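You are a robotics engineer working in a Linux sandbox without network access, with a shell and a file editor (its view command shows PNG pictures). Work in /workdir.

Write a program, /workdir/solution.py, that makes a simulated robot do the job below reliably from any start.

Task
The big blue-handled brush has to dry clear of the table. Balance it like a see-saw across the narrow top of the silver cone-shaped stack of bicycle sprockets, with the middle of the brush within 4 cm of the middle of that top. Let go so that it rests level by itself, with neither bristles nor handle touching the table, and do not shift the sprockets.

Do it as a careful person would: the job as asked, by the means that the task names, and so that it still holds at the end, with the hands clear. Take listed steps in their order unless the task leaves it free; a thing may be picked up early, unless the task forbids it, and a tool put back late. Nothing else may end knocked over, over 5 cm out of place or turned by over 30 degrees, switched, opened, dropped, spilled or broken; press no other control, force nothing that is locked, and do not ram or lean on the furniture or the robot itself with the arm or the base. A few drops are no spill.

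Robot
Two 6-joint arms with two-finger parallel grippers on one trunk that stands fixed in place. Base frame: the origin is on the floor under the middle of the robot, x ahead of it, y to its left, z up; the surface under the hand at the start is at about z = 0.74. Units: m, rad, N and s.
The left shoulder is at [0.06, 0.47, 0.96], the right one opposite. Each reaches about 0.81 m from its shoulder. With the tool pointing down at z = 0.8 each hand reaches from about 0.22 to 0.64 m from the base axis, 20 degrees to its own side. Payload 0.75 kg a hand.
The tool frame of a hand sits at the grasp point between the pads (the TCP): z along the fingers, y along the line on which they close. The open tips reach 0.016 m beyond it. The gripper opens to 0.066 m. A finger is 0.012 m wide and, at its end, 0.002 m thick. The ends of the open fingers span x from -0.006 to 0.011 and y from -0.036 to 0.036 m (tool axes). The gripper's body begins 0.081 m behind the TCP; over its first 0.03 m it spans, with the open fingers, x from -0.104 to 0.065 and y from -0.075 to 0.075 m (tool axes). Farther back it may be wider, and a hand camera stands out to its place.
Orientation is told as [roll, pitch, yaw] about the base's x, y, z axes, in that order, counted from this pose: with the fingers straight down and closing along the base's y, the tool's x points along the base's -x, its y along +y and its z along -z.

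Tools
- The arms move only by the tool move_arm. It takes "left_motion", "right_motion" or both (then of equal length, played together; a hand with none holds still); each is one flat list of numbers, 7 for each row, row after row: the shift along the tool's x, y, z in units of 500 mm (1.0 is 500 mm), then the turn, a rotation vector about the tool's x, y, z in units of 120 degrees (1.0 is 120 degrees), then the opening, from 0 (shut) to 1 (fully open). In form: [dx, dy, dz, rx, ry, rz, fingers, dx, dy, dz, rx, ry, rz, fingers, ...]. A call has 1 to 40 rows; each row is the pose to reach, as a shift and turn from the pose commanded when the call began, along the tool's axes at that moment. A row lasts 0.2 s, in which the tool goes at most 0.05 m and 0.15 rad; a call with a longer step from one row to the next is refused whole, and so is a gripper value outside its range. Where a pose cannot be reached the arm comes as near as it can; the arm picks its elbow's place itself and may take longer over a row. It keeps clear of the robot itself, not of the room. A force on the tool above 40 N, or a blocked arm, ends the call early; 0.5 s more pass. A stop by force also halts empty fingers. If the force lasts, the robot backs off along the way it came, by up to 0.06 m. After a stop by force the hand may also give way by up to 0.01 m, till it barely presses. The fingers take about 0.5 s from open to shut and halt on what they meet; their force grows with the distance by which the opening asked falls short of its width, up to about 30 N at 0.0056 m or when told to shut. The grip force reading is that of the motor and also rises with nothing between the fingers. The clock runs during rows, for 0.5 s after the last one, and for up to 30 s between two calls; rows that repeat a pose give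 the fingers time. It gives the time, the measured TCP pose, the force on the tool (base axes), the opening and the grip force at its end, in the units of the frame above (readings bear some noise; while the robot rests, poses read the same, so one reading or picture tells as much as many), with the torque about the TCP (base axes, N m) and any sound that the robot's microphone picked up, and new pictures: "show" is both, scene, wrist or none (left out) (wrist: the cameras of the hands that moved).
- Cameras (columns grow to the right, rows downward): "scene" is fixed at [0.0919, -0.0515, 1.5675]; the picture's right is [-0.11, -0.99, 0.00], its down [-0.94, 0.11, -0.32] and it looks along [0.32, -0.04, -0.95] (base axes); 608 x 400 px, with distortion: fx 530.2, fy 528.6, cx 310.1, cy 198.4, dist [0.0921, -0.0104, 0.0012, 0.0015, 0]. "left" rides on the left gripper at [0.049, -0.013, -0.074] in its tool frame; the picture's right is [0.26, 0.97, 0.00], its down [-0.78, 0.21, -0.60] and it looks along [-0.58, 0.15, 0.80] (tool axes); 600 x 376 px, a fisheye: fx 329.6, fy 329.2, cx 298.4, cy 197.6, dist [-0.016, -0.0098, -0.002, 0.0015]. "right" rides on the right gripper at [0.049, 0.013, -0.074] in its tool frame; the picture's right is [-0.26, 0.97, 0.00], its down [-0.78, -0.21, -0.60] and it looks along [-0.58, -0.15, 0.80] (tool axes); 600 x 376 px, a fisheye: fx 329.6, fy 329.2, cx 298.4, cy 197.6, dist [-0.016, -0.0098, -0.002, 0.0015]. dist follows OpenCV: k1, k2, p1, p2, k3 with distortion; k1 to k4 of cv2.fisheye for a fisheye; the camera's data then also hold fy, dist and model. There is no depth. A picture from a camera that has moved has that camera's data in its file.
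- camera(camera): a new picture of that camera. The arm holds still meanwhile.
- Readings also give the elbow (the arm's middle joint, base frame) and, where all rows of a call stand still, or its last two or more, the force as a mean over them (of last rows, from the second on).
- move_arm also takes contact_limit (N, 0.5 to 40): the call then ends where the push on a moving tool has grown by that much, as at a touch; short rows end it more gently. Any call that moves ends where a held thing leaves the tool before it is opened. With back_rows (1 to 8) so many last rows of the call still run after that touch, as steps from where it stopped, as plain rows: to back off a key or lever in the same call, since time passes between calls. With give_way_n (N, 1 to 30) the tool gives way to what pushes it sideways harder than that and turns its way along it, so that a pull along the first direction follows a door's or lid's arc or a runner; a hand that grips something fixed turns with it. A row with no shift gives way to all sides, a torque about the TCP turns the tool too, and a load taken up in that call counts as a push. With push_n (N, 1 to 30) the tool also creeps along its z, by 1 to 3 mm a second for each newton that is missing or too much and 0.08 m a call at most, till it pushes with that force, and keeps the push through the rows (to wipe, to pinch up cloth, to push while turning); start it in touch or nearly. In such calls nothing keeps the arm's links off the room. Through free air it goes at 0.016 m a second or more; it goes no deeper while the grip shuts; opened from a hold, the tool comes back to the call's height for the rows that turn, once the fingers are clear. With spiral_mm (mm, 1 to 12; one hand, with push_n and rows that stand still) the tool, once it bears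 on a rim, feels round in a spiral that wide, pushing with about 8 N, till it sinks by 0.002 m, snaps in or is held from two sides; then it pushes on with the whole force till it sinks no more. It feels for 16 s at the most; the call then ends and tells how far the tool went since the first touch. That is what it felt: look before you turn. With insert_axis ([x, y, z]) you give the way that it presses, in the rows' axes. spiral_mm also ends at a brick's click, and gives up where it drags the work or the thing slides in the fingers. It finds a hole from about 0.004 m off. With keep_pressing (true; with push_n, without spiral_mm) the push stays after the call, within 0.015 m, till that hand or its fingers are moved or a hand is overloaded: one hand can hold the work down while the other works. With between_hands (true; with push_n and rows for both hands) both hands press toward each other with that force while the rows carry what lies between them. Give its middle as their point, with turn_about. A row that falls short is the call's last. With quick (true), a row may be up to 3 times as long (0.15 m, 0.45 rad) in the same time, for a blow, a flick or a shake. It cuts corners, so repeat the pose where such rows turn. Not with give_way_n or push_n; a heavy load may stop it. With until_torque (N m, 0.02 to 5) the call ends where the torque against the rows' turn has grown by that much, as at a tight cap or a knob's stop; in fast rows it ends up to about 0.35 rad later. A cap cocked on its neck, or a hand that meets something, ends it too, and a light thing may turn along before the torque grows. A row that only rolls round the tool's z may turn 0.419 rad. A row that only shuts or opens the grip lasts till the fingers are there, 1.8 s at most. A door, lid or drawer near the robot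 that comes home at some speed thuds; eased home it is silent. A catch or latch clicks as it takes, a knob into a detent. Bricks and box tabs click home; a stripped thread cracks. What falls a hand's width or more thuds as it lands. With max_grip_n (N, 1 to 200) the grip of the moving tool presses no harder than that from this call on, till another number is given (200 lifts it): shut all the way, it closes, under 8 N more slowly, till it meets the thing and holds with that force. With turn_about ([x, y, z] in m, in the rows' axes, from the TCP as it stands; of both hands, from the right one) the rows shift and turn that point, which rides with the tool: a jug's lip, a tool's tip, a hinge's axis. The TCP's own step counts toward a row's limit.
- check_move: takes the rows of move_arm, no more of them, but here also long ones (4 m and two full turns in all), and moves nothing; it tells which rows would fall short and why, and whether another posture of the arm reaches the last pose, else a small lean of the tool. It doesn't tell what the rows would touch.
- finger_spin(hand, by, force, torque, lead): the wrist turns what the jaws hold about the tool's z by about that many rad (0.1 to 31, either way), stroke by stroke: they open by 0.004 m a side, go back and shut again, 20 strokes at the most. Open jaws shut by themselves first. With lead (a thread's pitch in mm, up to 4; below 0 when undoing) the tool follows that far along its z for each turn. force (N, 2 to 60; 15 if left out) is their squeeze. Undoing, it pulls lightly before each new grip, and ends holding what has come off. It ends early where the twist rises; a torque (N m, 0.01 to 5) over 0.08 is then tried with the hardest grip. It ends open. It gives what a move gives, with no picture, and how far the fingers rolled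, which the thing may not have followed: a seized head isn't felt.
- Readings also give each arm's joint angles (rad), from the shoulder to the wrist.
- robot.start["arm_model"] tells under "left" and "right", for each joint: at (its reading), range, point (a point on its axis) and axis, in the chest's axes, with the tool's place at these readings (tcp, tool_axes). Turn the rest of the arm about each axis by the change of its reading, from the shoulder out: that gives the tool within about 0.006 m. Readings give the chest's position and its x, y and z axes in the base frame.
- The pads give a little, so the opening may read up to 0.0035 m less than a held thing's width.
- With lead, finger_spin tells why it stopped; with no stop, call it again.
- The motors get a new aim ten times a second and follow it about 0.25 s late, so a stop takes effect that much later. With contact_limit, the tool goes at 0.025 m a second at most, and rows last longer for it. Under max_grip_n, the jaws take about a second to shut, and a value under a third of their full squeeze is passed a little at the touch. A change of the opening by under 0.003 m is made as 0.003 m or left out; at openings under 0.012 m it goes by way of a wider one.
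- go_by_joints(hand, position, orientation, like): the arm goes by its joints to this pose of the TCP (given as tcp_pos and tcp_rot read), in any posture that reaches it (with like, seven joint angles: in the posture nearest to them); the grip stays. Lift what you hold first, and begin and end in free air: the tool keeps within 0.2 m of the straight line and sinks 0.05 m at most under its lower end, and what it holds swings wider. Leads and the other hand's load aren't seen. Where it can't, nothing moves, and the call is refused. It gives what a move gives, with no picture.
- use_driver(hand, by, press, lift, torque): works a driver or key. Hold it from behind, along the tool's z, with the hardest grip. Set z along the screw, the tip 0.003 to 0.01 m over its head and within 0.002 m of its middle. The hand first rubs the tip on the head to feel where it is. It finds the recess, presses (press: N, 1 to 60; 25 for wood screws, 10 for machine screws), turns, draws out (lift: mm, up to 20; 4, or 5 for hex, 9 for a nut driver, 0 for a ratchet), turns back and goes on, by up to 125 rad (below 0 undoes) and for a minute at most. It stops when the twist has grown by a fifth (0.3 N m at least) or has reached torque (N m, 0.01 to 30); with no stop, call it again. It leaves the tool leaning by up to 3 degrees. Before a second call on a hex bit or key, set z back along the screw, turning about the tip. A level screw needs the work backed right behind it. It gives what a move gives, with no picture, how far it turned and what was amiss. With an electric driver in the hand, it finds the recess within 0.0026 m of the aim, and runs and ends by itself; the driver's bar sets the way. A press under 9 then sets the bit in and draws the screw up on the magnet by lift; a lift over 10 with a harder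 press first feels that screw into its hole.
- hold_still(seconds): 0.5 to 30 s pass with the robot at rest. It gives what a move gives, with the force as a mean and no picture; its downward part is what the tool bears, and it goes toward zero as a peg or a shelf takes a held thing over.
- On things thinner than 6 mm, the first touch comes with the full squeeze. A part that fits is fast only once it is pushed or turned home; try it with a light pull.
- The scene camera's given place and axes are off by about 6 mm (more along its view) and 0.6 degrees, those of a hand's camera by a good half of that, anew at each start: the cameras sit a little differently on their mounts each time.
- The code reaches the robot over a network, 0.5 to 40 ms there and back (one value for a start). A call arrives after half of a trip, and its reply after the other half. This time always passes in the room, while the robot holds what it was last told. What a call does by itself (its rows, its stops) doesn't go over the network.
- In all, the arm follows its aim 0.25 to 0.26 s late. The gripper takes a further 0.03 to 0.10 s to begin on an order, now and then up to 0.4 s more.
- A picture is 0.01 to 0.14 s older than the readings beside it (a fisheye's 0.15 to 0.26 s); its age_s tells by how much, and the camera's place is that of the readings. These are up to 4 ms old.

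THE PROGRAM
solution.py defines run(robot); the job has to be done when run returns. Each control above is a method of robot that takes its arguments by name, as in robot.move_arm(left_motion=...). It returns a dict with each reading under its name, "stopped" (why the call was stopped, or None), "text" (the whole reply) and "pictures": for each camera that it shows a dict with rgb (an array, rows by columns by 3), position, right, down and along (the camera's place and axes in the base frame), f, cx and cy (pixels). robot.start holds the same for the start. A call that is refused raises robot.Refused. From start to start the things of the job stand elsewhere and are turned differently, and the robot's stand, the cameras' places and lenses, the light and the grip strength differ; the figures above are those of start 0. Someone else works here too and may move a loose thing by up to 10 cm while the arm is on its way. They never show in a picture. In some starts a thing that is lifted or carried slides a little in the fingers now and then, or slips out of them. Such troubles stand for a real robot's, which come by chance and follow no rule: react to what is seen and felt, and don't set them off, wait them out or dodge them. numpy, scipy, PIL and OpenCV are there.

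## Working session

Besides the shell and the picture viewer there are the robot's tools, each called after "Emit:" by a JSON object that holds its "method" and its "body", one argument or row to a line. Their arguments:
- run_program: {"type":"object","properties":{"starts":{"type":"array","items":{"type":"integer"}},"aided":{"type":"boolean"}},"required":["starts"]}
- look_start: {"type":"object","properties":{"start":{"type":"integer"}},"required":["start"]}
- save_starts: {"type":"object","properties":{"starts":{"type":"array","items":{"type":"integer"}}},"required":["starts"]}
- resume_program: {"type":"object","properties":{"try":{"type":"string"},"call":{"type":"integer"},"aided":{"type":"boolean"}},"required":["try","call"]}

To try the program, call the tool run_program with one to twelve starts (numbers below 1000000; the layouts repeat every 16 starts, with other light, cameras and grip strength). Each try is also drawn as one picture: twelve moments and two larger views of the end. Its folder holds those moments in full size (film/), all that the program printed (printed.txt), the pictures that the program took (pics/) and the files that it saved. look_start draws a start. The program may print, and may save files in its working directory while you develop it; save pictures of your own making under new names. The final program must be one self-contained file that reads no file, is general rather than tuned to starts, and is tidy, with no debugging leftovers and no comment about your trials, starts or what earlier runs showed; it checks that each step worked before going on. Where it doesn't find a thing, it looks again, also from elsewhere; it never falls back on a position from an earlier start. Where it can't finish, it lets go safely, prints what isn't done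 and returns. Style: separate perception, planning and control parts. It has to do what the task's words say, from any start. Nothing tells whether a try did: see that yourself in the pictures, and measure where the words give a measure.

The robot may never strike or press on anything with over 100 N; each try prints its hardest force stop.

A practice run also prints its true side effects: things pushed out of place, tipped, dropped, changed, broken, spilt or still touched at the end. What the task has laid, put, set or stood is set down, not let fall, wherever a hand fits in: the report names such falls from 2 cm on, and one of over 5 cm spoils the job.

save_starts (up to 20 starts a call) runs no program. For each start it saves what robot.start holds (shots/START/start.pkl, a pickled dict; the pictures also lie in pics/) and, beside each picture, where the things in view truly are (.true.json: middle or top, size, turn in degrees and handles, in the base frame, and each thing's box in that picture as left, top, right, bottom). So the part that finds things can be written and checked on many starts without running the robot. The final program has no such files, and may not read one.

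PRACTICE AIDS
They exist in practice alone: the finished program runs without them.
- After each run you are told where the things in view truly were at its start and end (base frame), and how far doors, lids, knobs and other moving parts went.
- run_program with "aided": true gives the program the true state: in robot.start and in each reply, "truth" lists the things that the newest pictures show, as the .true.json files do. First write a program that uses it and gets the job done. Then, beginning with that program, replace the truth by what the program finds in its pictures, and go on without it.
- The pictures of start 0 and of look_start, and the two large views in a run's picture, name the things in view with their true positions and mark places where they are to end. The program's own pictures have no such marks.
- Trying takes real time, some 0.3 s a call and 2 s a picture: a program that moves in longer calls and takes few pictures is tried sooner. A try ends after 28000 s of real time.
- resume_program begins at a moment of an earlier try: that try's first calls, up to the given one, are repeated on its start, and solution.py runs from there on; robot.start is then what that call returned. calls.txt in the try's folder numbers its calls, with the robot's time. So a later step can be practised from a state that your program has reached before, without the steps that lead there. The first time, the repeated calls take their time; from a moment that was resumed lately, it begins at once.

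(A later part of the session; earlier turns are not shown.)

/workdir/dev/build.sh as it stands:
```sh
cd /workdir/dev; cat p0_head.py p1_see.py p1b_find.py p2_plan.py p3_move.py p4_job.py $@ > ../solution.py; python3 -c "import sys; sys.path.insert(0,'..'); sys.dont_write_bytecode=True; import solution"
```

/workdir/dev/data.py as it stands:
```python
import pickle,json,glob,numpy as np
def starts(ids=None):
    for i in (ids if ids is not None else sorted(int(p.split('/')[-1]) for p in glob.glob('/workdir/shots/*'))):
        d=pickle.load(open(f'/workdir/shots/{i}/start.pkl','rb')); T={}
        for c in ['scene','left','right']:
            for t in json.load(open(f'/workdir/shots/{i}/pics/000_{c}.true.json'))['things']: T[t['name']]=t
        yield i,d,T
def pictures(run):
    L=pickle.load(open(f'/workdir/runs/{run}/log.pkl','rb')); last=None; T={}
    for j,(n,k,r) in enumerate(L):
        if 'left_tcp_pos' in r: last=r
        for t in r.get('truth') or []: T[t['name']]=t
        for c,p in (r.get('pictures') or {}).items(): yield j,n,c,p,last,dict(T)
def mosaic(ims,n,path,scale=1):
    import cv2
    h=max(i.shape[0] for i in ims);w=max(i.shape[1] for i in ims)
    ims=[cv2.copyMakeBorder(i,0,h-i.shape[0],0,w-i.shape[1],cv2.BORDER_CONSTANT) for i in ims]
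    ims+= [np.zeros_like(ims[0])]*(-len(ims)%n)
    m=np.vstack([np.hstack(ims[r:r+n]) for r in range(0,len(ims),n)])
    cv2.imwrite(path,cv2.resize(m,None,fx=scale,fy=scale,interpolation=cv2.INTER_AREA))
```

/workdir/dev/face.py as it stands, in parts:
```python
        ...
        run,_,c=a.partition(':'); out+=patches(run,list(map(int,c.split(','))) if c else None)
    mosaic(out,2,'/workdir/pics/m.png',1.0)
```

Emit:
{"method": "run_program", "body": {
  "starts": [128,129,130,131,132,133,134,135,136,137,138,139]
}}

```text
start 128: the program ran to its end; ended at 53 s after 36 calls; force stops 0; side effects: none; picture: runs/025_start128/film.png
truly, at the start (base frame, m): degreasing brush middle [0.385, -0.129, 0.748], turned 14.0 degrees; freewheel middle [0.425, 0.001, 0.757], turned -92.0 degrees; plus key middle [0.566, -0.154, 0.785], slid to -0.0 (shut 0.0, open 0.002); power key middle [0.553, -0.156, 0.771], slid to -0.0 (shut 0.0, open 0.002); minus key middle [0.54, -0.157, 0.757], slid to -0.0 (shut 0.0, open 0.002); freewheel sprockets middle [0.425, 0.001, 0.752], turned to 0.0 degrees (shut 0.0, open 360.0); handlebar display middle [0.583, -0.181, 0.767], turned -90.0 degrees; grease brush middle [0.38, 0.22, 0.746], turned -10.0 degrees; zip slider middle [0.608, -0.287, 0.765], slid to 0.0 (shut 0.0, open 0.197); display lead middle [0.573, -0.061, 0.752]; throttle grip middle [0.654, -0.069, 0.76], turned to -0.0 degrees (shut 0.0, open 65.0); hose clamp middle [0.719, -0.146, 0.75], turned -90.0 degrees; display plug middle [0.575, 0.296, 0.744], turned 180.0 degrees; case lid middle [0.718, -0.362, 0.78], turned to -0.0 degrees (shut 0.0, open 170.0); torque arm middle [0.728, -0.135, 0.742], turned -90.0 degrees; axle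 plate middle [0.731, -0.156, 0.742], turned -90.0 degrees
truly, at the end (base frame, m): degreasing brush middle [0.428, 0.005, 0.782], turned -102.0 degrees; freewheel middle [0.425, 0.001, 0.757], turned -91.0 degrees; grease brush middle [0.38, 0.22, 0.746], turned -10.0 degrees; display plug middle [0.575, 0.296, 0.744], turned 180.0 degrees; zip slider middle [0.608, -0.287, 0.765], slid to 0.0 (shut 0.0, open 0.197); handlebar display middle [0.583, -0.181, 0.767], turned -90.0 degrees; minus key middle [0.54, -0.157, 0.757], slid to -0.0 (shut 0.0, open 0.002); power key middle [0.553, -0.156, 0.771], slid to -0.0 (shut 0.0, open 0.002); plus key middle [0.566, -0.154, 0.785], slid to -0.0 (shut 0.0, open 0.002); case lid middle [0.718, -0.362, 0.78], turned to -0.0 degrees (shut 0.0, open 170.0); zip case middle [0.718, -0.362, 0.754], turned -78.0 degrees
truly, parts that move: plus key slides from 0 (shut) to 2 (open) mm: -0 at the start, -0 to -0 on the way, -0 at the end; power key slides from 0 (shut) to 2 (open) mm: -0 at the start, -0 to -0 on the way, -0 at the end; minus key slides from 0 (shut) to 2 (open) mm: -0 at the start, -0 to -0 on the way, -0 at the end; freewheel sprockets turns from 0 (shut) to 360 (open) degrees: 0 at the start, 0 to 0 on the way, -0 at the end; zip slider slides from 0 (shut) to 197 (open) mm: 0 at the start, 0 to 0 on the way, 0 at the end; throttle grip turns from 0 (shut) to 65 (open) degrees: -0 at the start, -0 to -0 on the way, -0 at the end; case lid turns from 0 (shut) to 170 (open) degrees: -0 at the start, -0 to -0 on the way, -0 at the end; left clamp screw turns from 0 (shut) to 360 (open) degrees: 0 at the start, 0 to 0 on the way, 0 at the end
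Done: the brush rests level on the sprocket stack.

start 129: the program ran to its end; ended at 49 s after 33 calls; force stops 0; side effects: none; picture: runs/025_start129/film.png
truly, at the start (base frame, m): degreasing brush middle [0.345, -0.159, 0.748], turned -15.0 degrees; freewheel middle [0.38, 0.075, 0.757], turned 46.0 degrees; freewheel sprockets middle [0.38, 0.075, 0.752], turned to 0.0 degrees (shut 0.0, open 360.0); grease brush middle [0.38, 0.22, 0.746], turned -10.0 degrees; plus key middle [0.566, -0.154, 0.785], slid to -0.0 (shut 0.0, open 0.002); power key middle [0.553, -0.156, 0.771], slid to -0.0 (shut 0.0, open 0.002); handlebar display middle [0.583, -0.181, 0.767], turned -90.0 degrees; minus key middle [0.54, -0.157, 0.757], slid to -0.0 (shut 0.0, open 0.002); zip slider middle [0.608, -0.287, 0.765], slid to 0.0 (shut 0.0, open 0.197); display plug middle [0.575, 0.296, 0.744], turned 180.0 degrees; display lead middle [0.573, -0.061, 0.752]; case lid middle [0.718, -0.362, 0.78], turned to -0.0 degrees (shut 0.0, open 170.0); throttle grip middle [0.654, -0.069, 0.76], turned to -0.0 degrees (shut 0.0, open 65.0); zip case middle [0.718, -0.362, 0.754], turned -78.0 degrees; throttle lead middle [0.714, 0.153, 0.744]; hose clamp middle [0.719, -0.146, 0.75], turned -90.0 degrees
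truly, at the end (base frame, m): degreasing brush middle [0.38, 0.082, 0.782], turned -91.0 degrees; freewheel middle [0.38, 0.075, 0.757], turned 46.0 degrees; grease brush middle [0.38, 0.22, 0.746], turned -10.0 degrees; display plug middle [0.575, 0.296, 0.744], turned 180.0 degrees; zip slider middle [0.608, -0.287, 0.765], slid to 0.0 (shut 0.0, open 0.197); handlebar display middle [0.583, -0.181, 0.767], turned -90.0 degrees; minus key middle [0.54, -0.157, 0.757], slid to -0.0 (shut 0.0, open 0.002); power key middle [0.553, -0.156, 0.771], slid to -0.0 (shut 0.0, open 0.002); plus key middle [0.566, -0.154, 0.785], slid to -0.0 (shut 0.0, open 0.002); case lid middle [0.718, -0.362, 0.78], turned to -0.0 degrees (shut 0.0, open 170.0); freewheel sprockets middle [0.38, 0.075, 0.752], turned to 0.0 degrees (shut 0.0, open 360.0); zip case middle [0.718, -0.362, 0.754], turned -78.0 degrees
truly, parts that move: freewheel sprockets turns from 0 (shut) to 360 (open) degrees: 0 at the start, 0 to 0 on the way, 0 at the end; plus key slides from 0 (shut) to 2 (open) mm: -0 at the start, -0 to -0 on the way, -0 at the end; power key slides from 0 (shut) to 2 (open) mm: -0 at the start, -0 to -0 on the way, -0 at the end; minus key slides from 0 (shut) to 2 (open) mm: -0 at the start, -0 to -0 on the way, -0 at the end; zip slider slides from 0 (shut) to 197 (open) mm: 0 at the start, 0 to 0 on the way, 0 at the end; case lid turns from 0 (shut) to 170 (open) degrees: -0 at the start, -0 to -0 on the way, -0 at the end; throttle grip turns from 0 (shut) to 65 (open) degrees: -0 at the start, -0 to -0 on the way, -0 at the end; left clamp screw turns from 0 (shut) to 360 (open) degrees: 0 at the start, 0 to 0 on the way, 0 at the end
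Done: the brush rests level on the sprocket stack.

start 130: the program ran to its end; ended at 86 s after 46 calls; force stops 0; side effects: none; picture: runs/025_start130/film.png
truly, at the start (base frame, m): degreasing brush middle [0.359, -0.111, 0.748], turned -176.0 degrees; freewheel middle [0.272, 0.029, 0.757], turned 29.0 degrees; zip slider middle [0.608, -0.237, 0.765], slid to 0.0 (shut 0.0, open 0.197); handlebar display middle [0.583, -0.131, 0.767], turned -90.0 degrees; freewheel sprockets middle [0.272, 0.029, 0.752], turned to 0.0 degrees (shut 0.0, open 360.0); plus key middle [0.566, -0.104, 0.785], slid to -0.0 (shut 0.0, open 0.002); power key middle [0.553, -0.106, 0.771], slid to -0.0 (shut 0.0, open 0.002); minus key middle [0.54, -0.107, 0.757], slid to -0.0 (shut 0.0, open 0.002); grease brush middle [0.38, 0.27, 0.746], turned -10.0 degrees; case lid middle [0.718, -0.312, 0.78], turned to -0.0 degrees (shut 0.0, open 170.0); display lead middle [0.573, -0.011, 0.752]; zip case middle [0.718, -0.312, 0.754], turned -78.0 degrees; throttle grip middle [0.654, -0.019, 0.76], turned to -0.0 degrees (shut 0.0, open 65.0); hose clamp middle [0.749, -0.161, 0.75], turned -90.0 degrees; hose clamp middle [0.719, -0.096, 0.75], turned -90.0 degrees; axle plate middle [0.751, -0.167, 0.742], turned -90.0 degrees
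truly, at the end (base frame, m): degreasing brush middle [0.275, 0.025, 0.782], turned 101.0 degrees; freewheel middle [0.272, 0.029, 0.757], turned 29.0 degrees; grease brush middle [0.38, 0.27, 0.746], turned -10.0 degrees; display plug middle [0.575, 0.346, 0.744], turned 180.0 degrees; zip slider middle [0.608, -0.237, 0.765], slid to 0.0 (shut 0.0, open 0.197); handlebar display middle [0.583, -0.131, 0.767], turned -90.0 degrees; case lid middle [0.718, -0.312, 0.78], turned to -0.0 degrees (shut 0.0, open 170.0)
truly, parts that move: zip slider slides from 0 (shut) to 197 (open) mm: 0 at the start, 0 to 0 on the way, 0 at the end; freewheel sprockets turns from 0 (shut) to 360 (open) degrees: 0 at the start, 0 to 0 on the way, -0 at the end; plus key slides from 0 (shut) to 2 (open) mm: -0 at the start, -0 to -0 on the way, -0 at the end; power key slides from 0 (shut) to 2 (open) mm: -0 at the start, -0 to -0 on the way, -0 at the end; minus key slides from 0 (shut) to 2 (open) mm: -0 at the start, -0 to -0 on the way, -0 at the end; case lid turns from 0 (shut) to 170 (open) degrees: -0 at the start, -0 to -0 on the way, -0 at the end; throttle grip turns from 0 (shut) to 65 (open) degrees: -0 at the start, -0 to -0 on the way, -0 at the end; left clamp band turns from 0 (shut) to 15 (open) degrees: -0 at the start, -0 to -0 on the way, -0 at the end
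Looking again: the brush has moved.
Done: the brush rests level on the sprocket stack.

start 131: the program ran to its end; ended at 77 s after 57 calls; force stops 0; side effects: none; picture: runs/025_start131/film.png
truly, at the start (base frame, m): degreasing brush middle [0.359, -0.263, 0.748], turned -28.0 degrees; freewheel middle [0.345, 0.18, 0.757], turned -11.0 degrees; freewheel sprockets middle [0.345, 0.18, 0.752], turned to 0.0 degrees (shut 0.0, open 360.0); power key middle [0.553, -0.106, 0.771], slid to -0.0 (shut 0.0, open 0.002); plus key middle [0.566, -0.104, 0.785], slid to -0.0 (shut 0.0, open 0.002); minus key middle [0.54, -0.108, 0.757], slid to -0.0 (shut 0.0, open 0.002); handlebar display middle [0.583, -0.131, 0.767], turned -90.0 degrees; zip slider middle [0.608, -0.237, 0.765], slid to 0.0 (shut 0.0, open 0.197); grease brush middle [0.38, 0.27, 0.746], turned -10.0 degrees; display lead middle [0.573, -0.011, 0.752]; throttle grip middle [0.654, -0.019, 0.76], turned to -0.0 degrees (shut 0.0, open 65.0); case lid middle [0.718, -0.312, 0.78], turned to -0.0 degrees (shut 0.0, open 170.0); hose clamp middle [0.719, -0.096, 0.75], turned -90.0 degrees; zip case middle [0.718, -0.312, 0.754], turned -78.0 degrees; display plug middle [0.575, 0.346, 0.744], turned 180.0 degrees; torque arm middle [0.728, -0.085, 0.742], turned -90.0 degrees
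truly, at the end (base frame, m): degreasing brush middle [0.345, 0.182, 0.782], turned -43.0 degrees; freewheel middle [0.345, 0.18, 0.757], turned -11.0 degrees; grease brush middle [0.38, 0.27, 0.746], turned -10.0 degrees; display plug middle [0.575, 0.346, 0.744], turned 180.0 degrees; freewheel sprockets middle [0.345, 0.18, 0.752], turned to -0.0 degrees (shut 0.0, open 360.0); zip slider middle [0.608, -0.237, 0.765], slid to 0.0 (shut 0.0, open 0.197); handlebar display middle [0.583, -0.131, 0.767], turned -90.0 degrees; case lid middle [0.718, -0.312, 0.78], turned to -0.0 degrees (shut 0.0, open 170.0)
truly, parts that move: freewheel sprockets turns from 0 (shut) to 360 (open) degrees: 0 at the start, 0 to 0 on the way, -0 at the end; power key slides from 0 (shut) to 2 (open) mm: -0 at the start, -0 to -0 on the way, -0 at the end; plus key slides from 0 (shut) to 2 (open) mm: -0 at the start, -0 to -0 on the way, -0 at the end; minus key slides from 0 (shut) to 2 (open) mm: -0 at the start, -0 to -0 on the way, -0 at the end; zip slider slides from 0 (shut) to 197 (open) mm: 0 at the start, 0 to 0 on the way, 0 at the end; throttle grip turns from 0 (shut) to 65 (open) degrees: -0 at the start, -0 to -0 on the way, -0 at the end; case lid turns from 0 (shut) to 170 (open) degrees: -0 at the start, -0 to -0 on the way, -0 at the end; left clamp band turns from 0 (shut) to 15 (open) degrees: -0 at the start, -0 to -0 on the way, -0 at the end
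Done: the brush rests level on the sprocket stack.

start 132: the program ran to its end; ended at 149 s after 103 calls; force stops 0; side effects: none; picture: runs/025_start132/film.png
truly, at the start (base frame, m): degreasing brush middle [0.414, -0.235, 0.748], turned -48.0 degrees; freewheel middle [0.445, 0.073, 0.757], turned 119.0 degrees; freewheel sprockets middle [0.445, 0.073, 0.752], turned to 0.0 degrees (shut 0.0, open 360.0); grease brush middle [0.43, 0.22, 0.746], turned -10.0 degrees; plus key middle [0.616, -0.154, 0.785], slid to -0.0 (shut 0.0, open 0.002); power key middle [0.603, -0.156, 0.771], slid to -0.0 (shut 0.0, open 0.002); minus key middle [0.59, -0.157, 0.757], slid to -0.0 (shut 0.0, open 0.002); handlebar display middle [0.633, -0.181, 0.767], turned -90.0 degrees; zip slider middle [0.658, -0.287, 0.765], slid to 0.0 (shut 0.0, open 0.197); display lead middle [0.623, -0.061, 0.752]; display plug middle [0.625, 0.296, 0.744], turned 180.0 degrees; throttle grip middle [0.704, -0.069, 0.76], turned to -0.0 degrees (shut 0.0, open 65.0); case lid middle [0.768, -0.362, 0.78], turned to -0.0 degrees (shut 0.0, open 170.0); hose clamp middle [0.769, -0.146, 0.75], turned -90.0 degrees; zip case middle [0.768, -0.362, 0.754], turned -78.0 degrees; throttle lead middle [0.764, 0.153, 0.744]
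truly, at the end (base frame, m): degreasing brush middle [0.447, 0.069, 0.782], turned 92.0 degrees; freewheel middle [0.445, 0.073, 0.757], turned 119.0 degrees; grease brush middle [0.43, 0.22, 0.746], turned -10.0 degrees; display plug middle [0.625, 0.296, 0.744], turned 180.0 degrees; zip slider middle [0.658, -0.287, 0.765], slid to 0.0 (shut 0.0, open 0.197); handlebar display middle [0.633, -0.181, 0.767], turned -90.0 degrees; minus key middle [0.59, -0.157, 0.757], slid to -0.0 (shut 0.0, open 0.002); freewheel sprockets middle [0.445, 0.073, 0.752], turned to 0.0 degrees (shut 0.0, open 360.0)
truly, parts that move: freewheel sprockets turns from 0 (shut) to 360 (open) degrees: 0 at the start, 0 to 0 on the way, 0 at the end; plus key slides from 0 (shut) to 2 (open) mm: -0 at the start, -0 to -0 on the way, -0 at the end; power key slides from 0 (shut) to 2 (open) mm: -0 at the start, -0 to -0 on the way, -0 at the end; minus key slides from 0 (shut) to 2 (open) mm: -0 at the start, -0 to -0 on the way, -0 at the end; zip slider slides from 0 (shut) to 197 (open) mm: 0 at the start, 0 to 0 on the way, 0 at the end; throttle grip turns from 0 (shut) to 65 (open) degrees: -0 at the start, -0 to -0 on the way, -0 at the end; case lid turns from 0 (shut) to 170 (open) degrees: -0 at the start, -0 to -0 on the way, -0 at the end; left clamp band turns from 0 (shut) to 15 (open) degrees: -0 at the start, -0 to -0 on the way, -0 at the end
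Looking again: the brush has moved.
Looking again: the brush has moved.
Looking again: the brush has moved.
Done: the brush rests level on the sprocket stack.

start 133: the program ran to its end; ended at 99 s after 67 calls; force stops 0; side effects: none; picture: runs/025_start133/film.png
truly, at the start (base frame, m): degreasing brush middle [0.402, -0.209, 0.748], turned 49.0 degrees; freewheel middle [0.432, 0.119, 0.757], turned 69.0 degrees; freewheel sprockets middle [0.432, 0.119, 0.752], turned to 0.0 degrees (shut 0.0, open 360.0); grease brush middle [0.38, 0.32, 0.746], turned -10.0 degrees; display lead middle [0.573, 0.039, 0.752]; plus key middle [0.566, -0.054, 0.785], slid to -0.0 (shut 0.0, open 0.002); power key middle [0.553, -0.056, 0.771], slid to -0.0 (shut 0.0, open 0.002); minus key middle [0.54, -0.058, 0.757], slid to -0.0 (shut 0.0, open 0.002); zip slider middle [0.608, -0.187, 0.765], slid to 0.0 (shut 0.0, open 0.197); handlebar display middle [0.583, -0.081, 0.767], turned -90.0 degrees; throttle grip middle [0.654, 0.031, 0.76], turned to -0.0 degrees (shut 0.0, open 65.0); case lid middle [0.718, -0.262, 0.78], turned to -0.0 degrees (shut 0.0, open 170.0); zip case middle [0.718, -0.262, 0.754], turned -78.0 degrees; display plug middle [0.575, 0.396, 0.744], turned 180.0 degrees; twist throttle middle [0.73, 0.035, 0.761], turned -78.0 degrees
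truly, at the end (base frame, m): degreasing brush middle [0.43, 0.112, 0.782], turned 68.0 degrees; freewheel middle [0.432, 0.119, 0.757], turned 69.0 degrees; grease brush middle [0.38, 0.32, 0.746], turned -10.0 degrees; display plug middle [0.575, 0.396, 0.744], turned 180.0 degrees; freewheel sprockets middle [0.432, 0.119, 0.752], turned to -0.0 degrees (shut 0.0, open 360.0); cut-off brake middle [0.618, -0.708, 0.756], turned -90.0 degrees; zip slider middle [0.608, -0.187, 0.765], slid to 0.0 (shut 0.0, open 0.197)
truly, parts that move: freewheel sprockets turns from 0 (shut) to 360 (open) degrees: 0 at the start, 0 to 0 on the way, -0 at the end; plus key slides from 0 (shut) to 2 (open) mm: -0 at the start, -0 to -0 on the way, -0 at the end; power key slides from 0 (shut) to 2 (open) mm: -0 at the start, -0 to -0 on the way, -0 at the end; minus key slides from 0 (shut) to 2 (open) mm: -0 at the start, -0 to -0 on the way, -0 at the end; zip slider slides from 0 (shut) to 197 (open) mm: 0 at the start, 0 to 0 on the way, 0 at the end; throttle grip turns from 0 (shut) to 65 (open) degrees: -0 at the start, -0 to -0 on the way, -0 at the end; case lid turns from 0 (shut) to 170 (open) degrees: -0 at the start, -0 to -0 on the way, -0 at the end; left clamp screw turns from 0 (shut) to 360 (open) degrees: 0 at the start, 0 to 0 on the way, 0 at the end
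Looking again: the brush has moved.
Done: the brush rests level on the sprocket stack.

start 134: the program ran to its end; ended at 127 s after 71 calls; force stops 0; side effects: none; picture: runs/025_start134/film.png
truly, at the start (base frame, m): degreasing brush middle [0.327, -0.065, 0.748], turned 163.0 degrees; freewheel middle [0.406, 0.19, 0.757], turned 18.0 degrees; plus key middle [0.566, -0.054, 0.785], slid to -0.0 (shut 0.0, open 0.002); power key middle [0.553, -0.056, 0.771], slid to -0.0 (shut 0.0, open 0.002); minus key middle [0.54, -0.057, 0.757], slid to -0.0 (shut 0.0, open 0.002); handlebar display middle [0.583, -0.081, 0.767], turned -90.0 degrees; zip slider middle [0.608, -0.187, 0.765], slid to 0.0 (shut 0.0, open 0.197); freewheel sprockets middle [0.406, 0.19, 0.752], turned to 0.0 degrees (shut 0.0, open 360.0); display lead middle [0.573, 0.039, 0.752]; grease brush middle [0.38, 0.32, 0.746], turned -10.0 degrees; throttle grip middle [0.654, 0.031, 0.76], turned to -0.0 degrees (shut 0.0, open 65.0); hose clamp middle [0.719, -0.046, 0.75], turned -90.0 degrees; case lid middle [0.718, -0.262, 0.78], turned to -0.0 degrees (shut 0.0, open 170.0); torque arm middle [0.728, -0.035, 0.742], turned -90.0 degrees; axle plate middle [0.731, -0.056, 0.742], turned -90.0 degrees; left clamp band middle [0.739, -0.043, 0.75], turned to -0.0 degrees (shut 0.0, open 15.0)
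truly, at the end (base frame, m): degreasing brush middle [0.405, 0.188, 0.782], turned 44.0 degrees; freewheel middle [0.406, 0.19, 0.757], turned 18.0 degrees; grease brush middle [0.38, 0.32, 0.746], turned -10.0 degrees; display plug middle [0.575, 0.396, 0.744], turned 180.0 degrees; freewheel sprockets middle [0.406, 0.19, 0.752], turned to 0.0 degrees (shut 0.0, open 360.0); cut-off brake middle [0.618, -0.708, 0.756], turned -90.0 degrees; zip slider middle [0.608, -0.187, 0.765], slid to 0.0 (shut 0.0, open 0.197)
truly, parts that move: plus key slides from 0 (shut) to 2 (open) mm: -0 at the start, -0 to -0 on the way, -0 at the end; power key slides from 0 (shut) to 2 (open) mm: -0 at the start, -0 to -0 on the way, -0 at the end; minus key slides from 0 (shut) to 2 (open) mm: -0 at the start, -0 to -0 on the way, -0 at the end; zip slider slides from 0 (shut) to 197 (open) mm: 0 at the start, 0 to 0 on the way, 0 at the end; freewheel sprockets turns from 0 (shut) to 360 (open) degrees: 0 at the start, 0 to 0 on the way, 0 at the end; throttle grip turns from 0 (shut) to 65 (open) degrees: -0 at the start, -0 to -0 on the way, -0 at the end; case lid turns from 0 (shut) to 170 (open) degrees: -0 at the start, -0 to -0 on the way, -0 at the end; left clamp band turns from 0 (shut) to 15 (open) degrees: -0 at the start, -0 to -0 on the way, -0 at the end
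Looking again: the brush has moved.
Done: the brush rests level on the sprocket stack.

start 135: the program ran to its end; ended at 166 s after 111 calls; force stops 0; side effects: none; picture: runs/025_start135/film.png
truly, at the start (base frame, m): degreasing brush middle [0.298, -0.107, 0.748], turned -28.0 degrees; freewheel middle [0.302, 0.19, 0.757], turned 30.0 degrees; freewheel sprockets middle [0.302, 0.19, 0.752], turned to 0.0 degrees (shut 0.0, open 360.0); grease brush middle [0.38, 0.27, 0.746], turned -10.0 degrees; plus key middle [0.566, -0.104, 0.785], slid to -0.0 (shut 0.0, open 0.002); power key middle [0.553, -0.106, 0.771], slid to -0.0 (shut 0.0, open 0.002); minus key middle [0.54, -0.107, 0.757], slid to -0.0 (shut 0.0, open 0.002); handlebar display middle [0.583, -0.131, 0.767], turned -90.0 degrees; display lead middle [0.573, -0.011, 0.752]; display plug middle [0.575, 0.346, 0.744], turned 180.0 degrees; zip slider middle [0.608, -0.237, 0.765], slid to 0.0 (shut 0.0, open 0.197); throttle grip middle [0.654, -0.019, 0.76], turned to -0.0 degrees (shut 0.0, open 65.0); throttle lead middle [0.714, 0.203, 0.744]
truly, at the end (base frame, m): degreasing brush middle [0.299, 0.195, 0.782], turned -60.0 degrees; freewheel middle [0.302, 0.19, 0.757], turned 30.0 degrees; grease brush middle [0.38, 0.27, 0.746], turned -10.0 degrees; display plug middle [0.575, 0.346, 0.744], turned 180.0 degrees; freewheel sprockets middle [0.302, 0.19, 0.752], turned to 0.0 degrees (shut 0.0, open 360.0); zip slider middle [0.608, -0.237, 0.765], slid to 0.0 (shut 0.0, open 0.197); handlebar display middle [0.583, -0.131, 0.767], turned -90.0 degrees; case lid middle [0.718, -0.312, 0.78], turned to -0.0 degrees (shut 0.0, open 170.0)
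truly, parts that move: freewheel sprockets turns from 0 (shut) to 360 (open) degrees: 0 at the start, 0 to 0 on the way, 0 at the end; plus key slides from 0 (shut) to 2 (open) mm: -0 at the start, -0 to -0 on the way, -0 at the end; power key slides from 0 (shut) to 2 (open) mm: -0 at the start, -0 to -0 on the way, -0 at the end; minus key slides from 0 (shut) to 2 (open) mm: -0 at the start, -0 to -0 on the way, -0 at the end; zip slider slides from 0 (shut) to 197 (open) mm: 0 at the start, 0 to 0 on the way, 0 at the end; throttle grip turns from 0 (shut) to 65 (open) degrees: -0 at the start, -0 to -0 on the way, -0 at the end; case lid turns from 0 (shut) to 170 (open) degrees: -0 at the start, -0 to -0 on the way, -0 at the end; right clamp screw turns from 0 (shut) to 360 (open) degrees: -0 at the start, -0 to -0 on the way, -0 at the end
Looking again: the brush has moved.
Looking again: the left arm stopped (stopped in row 5 (left hand): the held thing left the tool; the commanded pose is now the measured one).
Done: the brush rests level on the sprocket stack.

start 136: the program ran to its end; ended at 198 s after 136 calls; force stops 0; side effects: none; picture: runs/025_start136/film.png
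truly, at the start (base frame, m): degreasing brush middle [0.28, -0.139, 0.748], turned -43.0 degrees; freewheel middle [0.315, 0.118, 0.757], turned -38.0 degrees; grease brush middle [0.38, 0.22, 0.746], turned -10.0 degrees; freewheel sprockets middle [0.315, 0.118, 0.752], turned to 0.0 degrees (shut 0.0, open 360.0); plus key middle [0.566, -0.154, 0.785], slid to -0.0 (shut 0.0, open 0.002); power key middle [0.553, -0.156, 0.771], slid to -0.0 (shut 0.0, open 0.002); minus key middle [0.54, -0.157, 0.757], slid to -0.0 (shut 0.0, open 0.002); handlebar display middle [0.583, -0.181, 0.767], turned -90.0 degrees; zip slider middle [0.608, -0.287, 0.765], slid to 0.0 (shut 0.0, open 0.197); display plug middle [0.575, 0.296, 0.744], turned 180.0 degrees; display lead middle [0.573, -0.061, 0.752]; throttle grip middle [0.654, -0.069, 0.76], turned to -0.0 degrees (shut 0.0, open 65.0); case lid middle [0.718, -0.362, 0.78], turned to -0.0 degrees (shut 0.0, open 170.0); hose clamp middle [0.719, -0.146, 0.75], turned -90.0 degrees; zip case middle [0.718, -0.362, 0.754], turned -78.0 degrees; hose clamp middle [0.749, -0.211, 0.75], turned -90.0 degrees
truly, at the end (base frame, m): degreasing brush middle [0.313, 0.121, 0.782], turned -57.0 degrees; freewheel middle [0.315, 0.118, 0.757], turned -38.0 degrees; grease brush middle [0.38, 0.22, 0.746], turned -10.0 degrees; display plug middle [0.575, 0.296, 0.744], turned 180.0 degrees; zip slider middle [0.608, -0.287, 0.765], slid to 0.0 (shut 0.0, open 0.197); freewheel sprockets middle [0.315, 0.118, 0.752], turned to 0.0 degrees (shut 0.0, open 360.0); handlebar display middle [0.583, -0.181, 0.767], turned -90.0 degrees; minus key middle [0.54, -0.157, 0.757], slid to -0.0 (shut 0.0, open 0.002); power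 key middle [0.553, -0.156, 0.771], slid to -0.0 (shut 0.0, open 0.002); plus key middle [0.566, -0.154, 0.785], slid to -0.0 (shut 0.0, open 0.002); case lid middle [0.718, -0.362, 0.78], turned to -0.0 degrees (shut 0.0, open 170.0); zip case middle [0.718, -0.362, 0.754], turned -78.0 degrees
truly, parts that move: freewheel sprockets turns from 0 (shut) to 360 (open) degrees: 0 at the start, 0 to 0 on the way, 0 at the end; plus key slides from 0 (shut) to 2 (open) mm: -0 at the start, -0 to -0 on the way, -0 at the end; power key slides from 0 (shut) to 2 (open) mm: -0 at the start, -0 to -0 on the way, -0 at the end; minus key slides from 0 (shut) to 2 (open) mm: -0 at the start, -0 to -0 on the way, -0 at the end; zip slider slides from 0 (shut) to 197 (open) mm: 0 at the start, 0 to 0 on the way, 0 at the end; throttle grip turns from 0 (shut) to 65 (open) degrees: -0 at the start, -0 to -0 on the way, -0 at the end; case lid turns from 0 (shut) to 170 (open) degrees: -0 at the start, -0 to -0 on the way, -0 at the end; left clamp band turns from 0 (shut) to 15 (open) degrees: -0 at the start, -0 to -0 on the way, -0 at the end
Looking again: the right arm stopped (stopped in row 5 (right hand): the held thing left the tool; the commanded pose is now the measured one).
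Looking again: the left arm stopped (stopped in row 5 (left hand): the held thing left the tool; the commanded pose is now the measured one).
Looking again: the left arm stopped (stopped in row 5 (left hand): the held thing left the tool; the commanded pose is now the measured one).
Looking again: the left arm stopped (stopped in row 5 (left hand): the held thing left the tool; the commanded pose is now the measured one).
Done: the brush rests level on the sprocket stack.

start 137: the program ran to its end; ended at 76 s after 45 calls; force stops 0; side effects: none; picture: runs/025_start137/film.png
truly, at the start (base frame, m): degreasing brush middle [0.347, -0.133, 0.748], turned 42.0 degrees; freewheel middle [0.42, 0.022, 0.757], turned -7.0 degrees; zip slider middle [0.608, -0.237, 0.765], slid to 0.0 (shut 0.0, open 0.197); freewheel sprockets middle [0.42, 0.022, 0.752], turned to 0.0 degrees (shut 0.0, open 360.0); handlebar display middle [0.583, -0.131, 0.767], turned -90.0 degrees; plus key middle [0.566, -0.104, 0.785], slid to -0.0 (shut 0.0, open 0.002); power key middle [0.553, -0.106, 0.771], slid to -0.0 (shut 0.0, open 0.002); minus key middle [0.54, -0.107, 0.757], slid to -0.0 (shut 0.0, open 0.002); grease brush middle [0.38, 0.27, 0.746], turned -10.0 degrees; display lead middle [0.573, -0.011, 0.752]; case lid middle [0.718, -0.312, 0.78], turned to -0.0 degrees (shut 0.0, open 170.0); zip case middle [0.718, -0.312, 0.754], turned -78.0 degrees; left clamp screw middle [0.713, -0.114, 0.75], turned to 0.0 degrees (shut 0.0, open 360.0); throttle grip middle [0.654, -0.019, 0.76], turned to -0.0 degrees (shut 0.0, open 65.0); right clamp screw middle [0.742, -0.18, 0.75], turned to -0.0 degrees (shut 0.0, open 360.0); hose clamp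 middle [0.719, -0.096, 0.75], turned -90.0 degrees
truly, at the end (base frame, m): degreasing brush middle [0.418, 0.029, 0.782], turned -89.0 degrees; freewheel middle [0.42, 0.022, 0.757], turned -7.0 degrees; grease brush middle [0.38, 0.27, 0.746], turned -10.0 degrees; display plug middle [0.575, 0.346, 0.744], turned 180.0 degrees; zip slider middle [0.608, -0.237, 0.765], slid to 0.0 (shut 0.0, open 0.197); handlebar display middle [0.583, -0.131, 0.767], turned -90.0 degrees; case lid middle [0.718, -0.312, 0.78], turned to -0.0 degrees (shut 0.0, open 170.0)
truly, parts that move: zip slider slides from 0 (shut) to 197 (open) mm: 0 at the start, 0 to 0 on the way, 0 at the end; freewheel sprockets turns from 0 (shut) to 360 (open) degrees: 0 at the start, 0 to 0 on the way, -0 at the end; plus key slides from 0 (shut) to 2 (open) mm: -0 at the start, -0 to -0 on the way, -0 at the end; power key slides from 0 (shut) to 2 (open) mm: -0 at the start, -0 to -0 on the way, -0 at the end; minus key slides from 0 (shut) to 2 (open) mm: -0 at the start, -0 to -0 on the way, -0 at the end; case lid turns from 0 (shut) to 170 (open) degrees: -0 at the start, -0 to -0 on the way, -0 at the end; left clamp screw turns from 0 (shut) to 360 (open) degrees: 0 at the start, 0 to 0 on the way, 0 at the end; throttle grip turns from 0 (shut) to 65 (open) degrees: -0 at the start, -0 to -0 on the way, -0 at the end
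Looking again: the brush has moved.
Done: the brush rests level on the sprocket stack.

start 138: the program ran to its end; ended at 81 s after 56 calls; force stops 0; side effects: none; picture: runs/025_start138/film.png
truly, at the start (base frame, m): degreasing brush middle [0.291, -0.143, 0.748], turned -149.0 degrees; freewheel middle [0.395, 0.116, 0.757], turned 14.0 degrees; freewheel sprockets middle [0.395, 0.116, 0.752], turned to 0.0 degrees (shut 0.0, open 360.0); zip slider middle [0.608, -0.187, 0.765], slid to 0.0 (shut 0.0, open 0.197); handlebar display middle [0.583, -0.081, 0.767], turned -90.0 degrees; plus key middle [0.566, -0.054, 0.785], slid to -0.0 (shut 0.0, open 0.002); power key middle [0.553, -0.056, 0.771], slid to -0.0 (shut 0.0, open 0.002); minus key middle [0.54, -0.057, 0.757], slid to -0.0 (shut 0.0, open 0.002); grease brush middle [0.38, 0.32, 0.746], turned -10.0 degrees; display lead middle [0.573, 0.039, 0.752]; case lid middle [0.718, -0.262, 0.78], turned to -0.0 degrees (shut 0.0, open 170.0); zip case middle [0.718, -0.262, 0.754], turned -78.0 degrees; throttle grip middle [0.654, 0.031, 0.76], turned to -0.0 degrees (shut 0.0, open 65.0); hose clamp middle [0.749, -0.111, 0.75], turned -90.0 degrees; hose clamp middle [0.719, -0.046, 0.75], turned -90.0 degrees; axle plate middle [0.751, -0.117, 0.742], turned -90.0 degrees
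truly, at the end (base frame, m): degreasing brush middle [0.398, 0.117, 0.782], turned -126.0 degrees; freewheel middle [0.395, 0.116, 0.757], turned 14.0 degrees; grease brush middle [0.38, 0.32, 0.746], turned -10.0 degrees; display plug middle [0.575, 0.396, 0.744], turned 180.0 degrees; freewheel sprockets middle [0.395, 0.116, 0.752], turned to -0.0 degrees (shut 0.0, open 360.0); cut-off brake middle [0.618, -0.708, 0.756], turned -90.0 degrees; zip slider middle [0.608, -0.187, 0.765], slid to 0.0 (shut 0.0, open 0.197)
truly, parts that move: freewheel sprockets turns from 0 (shut) to 360 (open) degrees: 0 at the start, 0 to 0 on the way, -0 at the end; zip slider slides from 0 (shut) to 197 (open) mm: 0 at the start, 0 to 0 on the way, 0 at the end; plus key slides from 0 (shut) to 2 (open) mm: -0 at the start, -0 to -0 on the way, -0 at the end; power key slides from 0 (shut) to 2 (open) mm: -0 at the start, -0 to -0 on the way, -0 at the end; minus key slides from 0 (shut) to 2 (open) mm: -0 at the start, -0 to -0 on the way, -0 at the end; case lid turns from 0 (shut) to 170 (open) degrees: -0 at the start, -0 to -0 on the way, -0 at the end; throttle grip turns from 0 (shut) to 65 (open) degrees: -0 at the start, -0 to -0 on the way, -0 at the end; left clamp screw turns from 0 (shut) to 360 (open) degrees: 0 at the start, 0 to 0 on the way, 0 at the end
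Done: the brush rests level on the sprocket stack.

start 139: the program ran to its end; ended at 74 s after 41 calls; force stops 0; side effects: none; picture: runs/025_start139/film.png
truly, at the start (base frame, m): degreasing brush middle [0.392, -0.232, 0.748], turned 155.0 degrees; freewheel middle [0.373, 0.012, 0.757], turned -46.0 degrees; freewheel sprockets middle [0.373, 0.012, 0.752], turned to 0.0 degrees (shut 0.0, open 360.0); grease brush middle [0.43, 0.22, 0.746], turned -10.0 degrees; zip slider middle [0.658, -0.287, 0.765], slid to 0.0 (shut 0.0, open 0.197); plus key middle [0.616, -0.154, 0.785], slid to -0.0 (shut 0.0, open 0.002); handlebar display middle [0.633, -0.181, 0.767], turned -90.0 degrees; power key middle [0.603, -0.156, 0.771], slid to -0.0 (shut 0.0, open 0.002); minus key middle [0.59, -0.157, 0.757], slid to -0.0 (shut 0.0, open 0.002); display lead middle [0.623, -0.061, 0.752]; case lid middle [0.768, -0.362, 0.78], turned to -0.0 degrees (shut 0.0, open 170.0); zip case middle [0.768, -0.362, 0.754], turned -78.0 degrees
truly, at the end (base frame, m): degreasing brush middle [0.377, 0.019, 0.782], turned -96.0 degrees; freewheel middle [0.373, 0.012, 0.757], turned -46.0 degrees; grease brush middle [0.43, 0.22, 0.746], turned -10.0 degrees; display plug middle [0.625, 0.296, 0.744], turned 180.0 degrees; zip slider middle [0.658, -0.287, 0.765], slid to 0.0 (shut 0.0, open 0.197); handlebar display middle [0.633, -0.181, 0.767], turned -90.0 degrees; minus key middle [0.59, -0.157, 0.757], slid to -0.0 (shut 0.0, open 0.002); power key middle [0.603, -0.156, 0.771], slid to -0.0 (shut 0.0, open 0.002); plus key middle [0.616, -0.154, 0.785], slid to -0.0 (shut 0.0, open 0.002)
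truly, parts that move: freewheel sprockets turns from 0 (shut) to 360 (open) degrees: 0 at the start, 0 to 0 on the way, -0 at the end; zip slider slides from 0 (shut) to 197 (open) mm: 0 at the start, 0 to 0 on the way, 0 at the end; plus key slides from 0 (shut) to 2 (open) mm: -0 at the start, -0 to -0 on the way, -0 at the end; power key slides from 0 (shut) to 2 (open) mm: -0 at the start, -0 to -0 on the way, -0 at the end; minus key slides from 0 (shut) to 2 (open) mm: -0 at the start, -0 to -0 on the way, -0 at the end; case lid turns from 0 (shut) to 170 (open) degrees: -0 at the start, -0 to -0 on the way, -0 at the end; throttle grip turns from 0 (shut) to 65 (open) degrees: -0 at the start, -0 to -0 on the way, -0 at the end; left clamp screw turns from 0 (shut) to 360 (open) degrees: 0 at the start, 0 to 0 on the way, 0 at the end
Done: the brush rests level on the sprocket stack.
```

```bash
cd /workdir/runs/025_start132; ls pics/*.png | tr '\n' ' '; python3 - <<'EOF'
import sys; sys.path.insert(0,'/workdir/dev')
from data import *; import cv2
fs=[f for f in sorted(glob.glob('pics/*.png')) if not f.startswith('pics/000')]
ims=[]
for f in fs[:24]:
    im=cv2.imread(f); cv2.putText(im,f[5:-4],(5,30),0,1.0,(0,255,255),2); ims.append(im)
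mosaic(ims,4,'/workdir/pics/m.png',0.62)
EOF
```

```text
pics/000_left.png pics/000_right.png pics/000_scene.png pics/003_scene.png pics/005_right.png pics/009_right.png pics/011_right.png pics/014_right.png pics/016_right.png pics/020_right.png pics/024_right.png pics/034_scene.png pics/036_left.png pics/039_left.png pics/043_left.png pics/046_left.png pics/048_left.png pics/052_scene.png pics/054_left.png pics/057_left.png pics/063_left.png pics/065_left.png pics/067_left.png pics/072_scene.png pics/074_left.png pics/077_left.png pics/081_left.png pics/083_left.png pics/087_scene.png pics/089_left.png pics/092_left.png pics/096_left.png pics/098_left.png pics/101_left.png pics/103_left.png pics/107_left.png pics/111_left.png pics/113_left.png pics/121_left.png pics/124_scene.png 
```

View /workdir/pics/m.png

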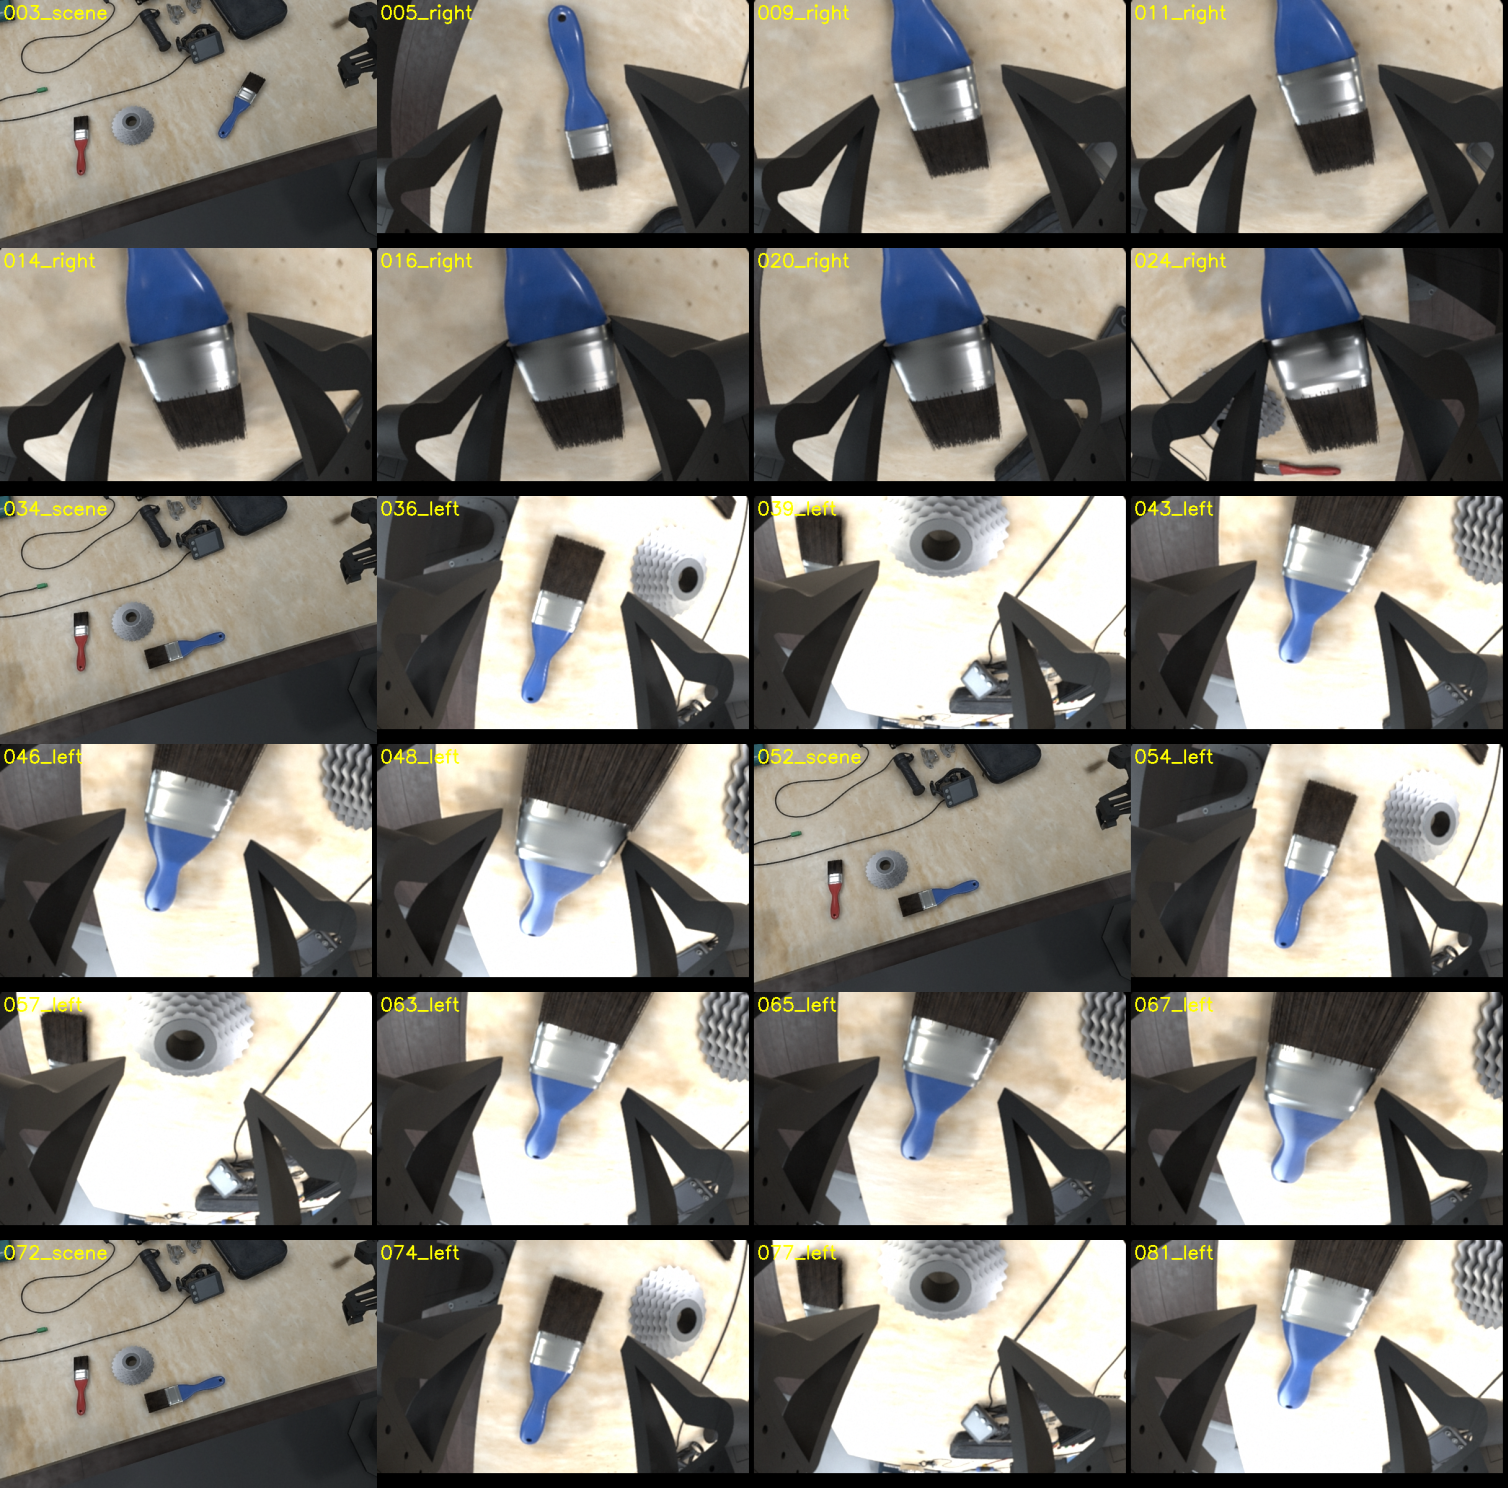

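```bash
cd /workdir/dev; cp ../solution.py clean_025.py; bash build.sh proxy.py
```

```text
(no output)
```

Emit:
{"method": "run_program", "body": {
  "starts": [132],
  "aided": true
}}

```text
start 132: the program ran to its end; ended at 122 s after 88 calls; force stops 0; side effects: none; picture: runs/026_start132/film.png
truly, at the start (base frame, m): degreasing brush middle [0.414, -0.235, 0.748], turned -48.0 degrees; freewheel middle [0.445, 0.073, 0.757], turned 119.0 degrees; freewheel sprockets middle [0.445, 0.073, 0.752], turned to 0.0 degrees (shut 0.0, open 360.0); grease brush middle [0.43, 0.22, 0.746], turned -10.0 degrees; plus key middle [0.616, -0.154, 0.785], slid to -0.0 (shut 0.0, open 0.002); power key middle [0.603, -0.156, 0.771], slid to -0.0 (shut 0.0, open 0.002); minus key middle [0.59, -0.157, 0.757], slid to -0.0 (shut 0.0, open 0.002); handlebar display middle [0.633, -0.181, 0.767], turned -90.0 degrees; zip slider middle [0.658, -0.287, 0.765], slid to 0.0 (shut 0.0, open 0.197); display lead middle [0.623, -0.061, 0.752]; display plug middle [0.625, 0.296, 0.744], turned 180.0 degrees; throttle grip middle [0.704, -0.069, 0.76], turned to -0.0 degrees (shut 0.0, open 65.0); case lid middle [0.768, -0.362, 0.78], turned to -0.0 degrees (shut 0.0, open 170.0); hose clamp middle [0.769, -0.146, 0.75], turned -90.0 degrees; zip case middle [0.768, -0.362, 0.754], turned -78.0 degrees; throttle lead middle [0.764, 0.153, 0.744]
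truly, at the end (base frame, m): degreasing brush middle [0.442, 0.079, 0.782], turned -37.0 degrees; freewheel middle [0.445, 0.073, 0.757], turned 119.0 degrees; grease brush middle [0.43, 0.22, 0.746], turned -10.0 degrees; display plug middle [0.625, 0.296, 0.744], turned 180.0 degrees; zip slider middle [0.658, -0.287, 0.765], slid to 0.0 (shut 0.0, open 0.197); handlebar display middle [0.633, -0.181, 0.767], turned -90.0 degrees; freewheel sprockets middle [0.445, 0.073, 0.752], turned to 0.0 degrees (shut 0.0, open 360.0); minus key middle [0.59, -0.157, 0.757], slid to -0.0 (shut 0.0, open 0.002)
truly, parts that move: freewheel sprockets turns from 0 (shut) to 360 (open) degrees: 0 at the start, 0 to 0 on the way, 0 at the end; plus key slides from 0 (shut) to 2 (open) mm: -0 at the start, -0 to -0 on the way, -0 at the end; power key slides from 0 (shut) to 2 (open) mm: -0 at the start, -0 to -0 on the way, -0 at the end; minus key slides from 0 (shut) to 2 (open) mm: -0 at the start, -0 to -0 on the way, -0 at the end; zip slider slides from 0 (shut) to 197 (open) mm: 0 at the start, 0 to 0 on the way, 0 at the end; throttle grip turns from 0 (shut) to 65 (open) degrees: -0 at the start, -0 to -0 on the way, -0 at the end; case lid turns from 0 (shut) to 170 (open) degrees: -0 at the start, -0 to -0 on the way, -0 at the end; left clamp band turns from 0 (shut) to 15 (open) degrees: -0 at the start, -0 to -0 on the way, -0 at the end
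Looking again: the brush has moved.
Looking again: the right arm stopped (stopped in row 5 (right hand): the held thing left the tool; the commanded pose is now the measured one).
Done: the brush rests level on the sprocket stack.
```

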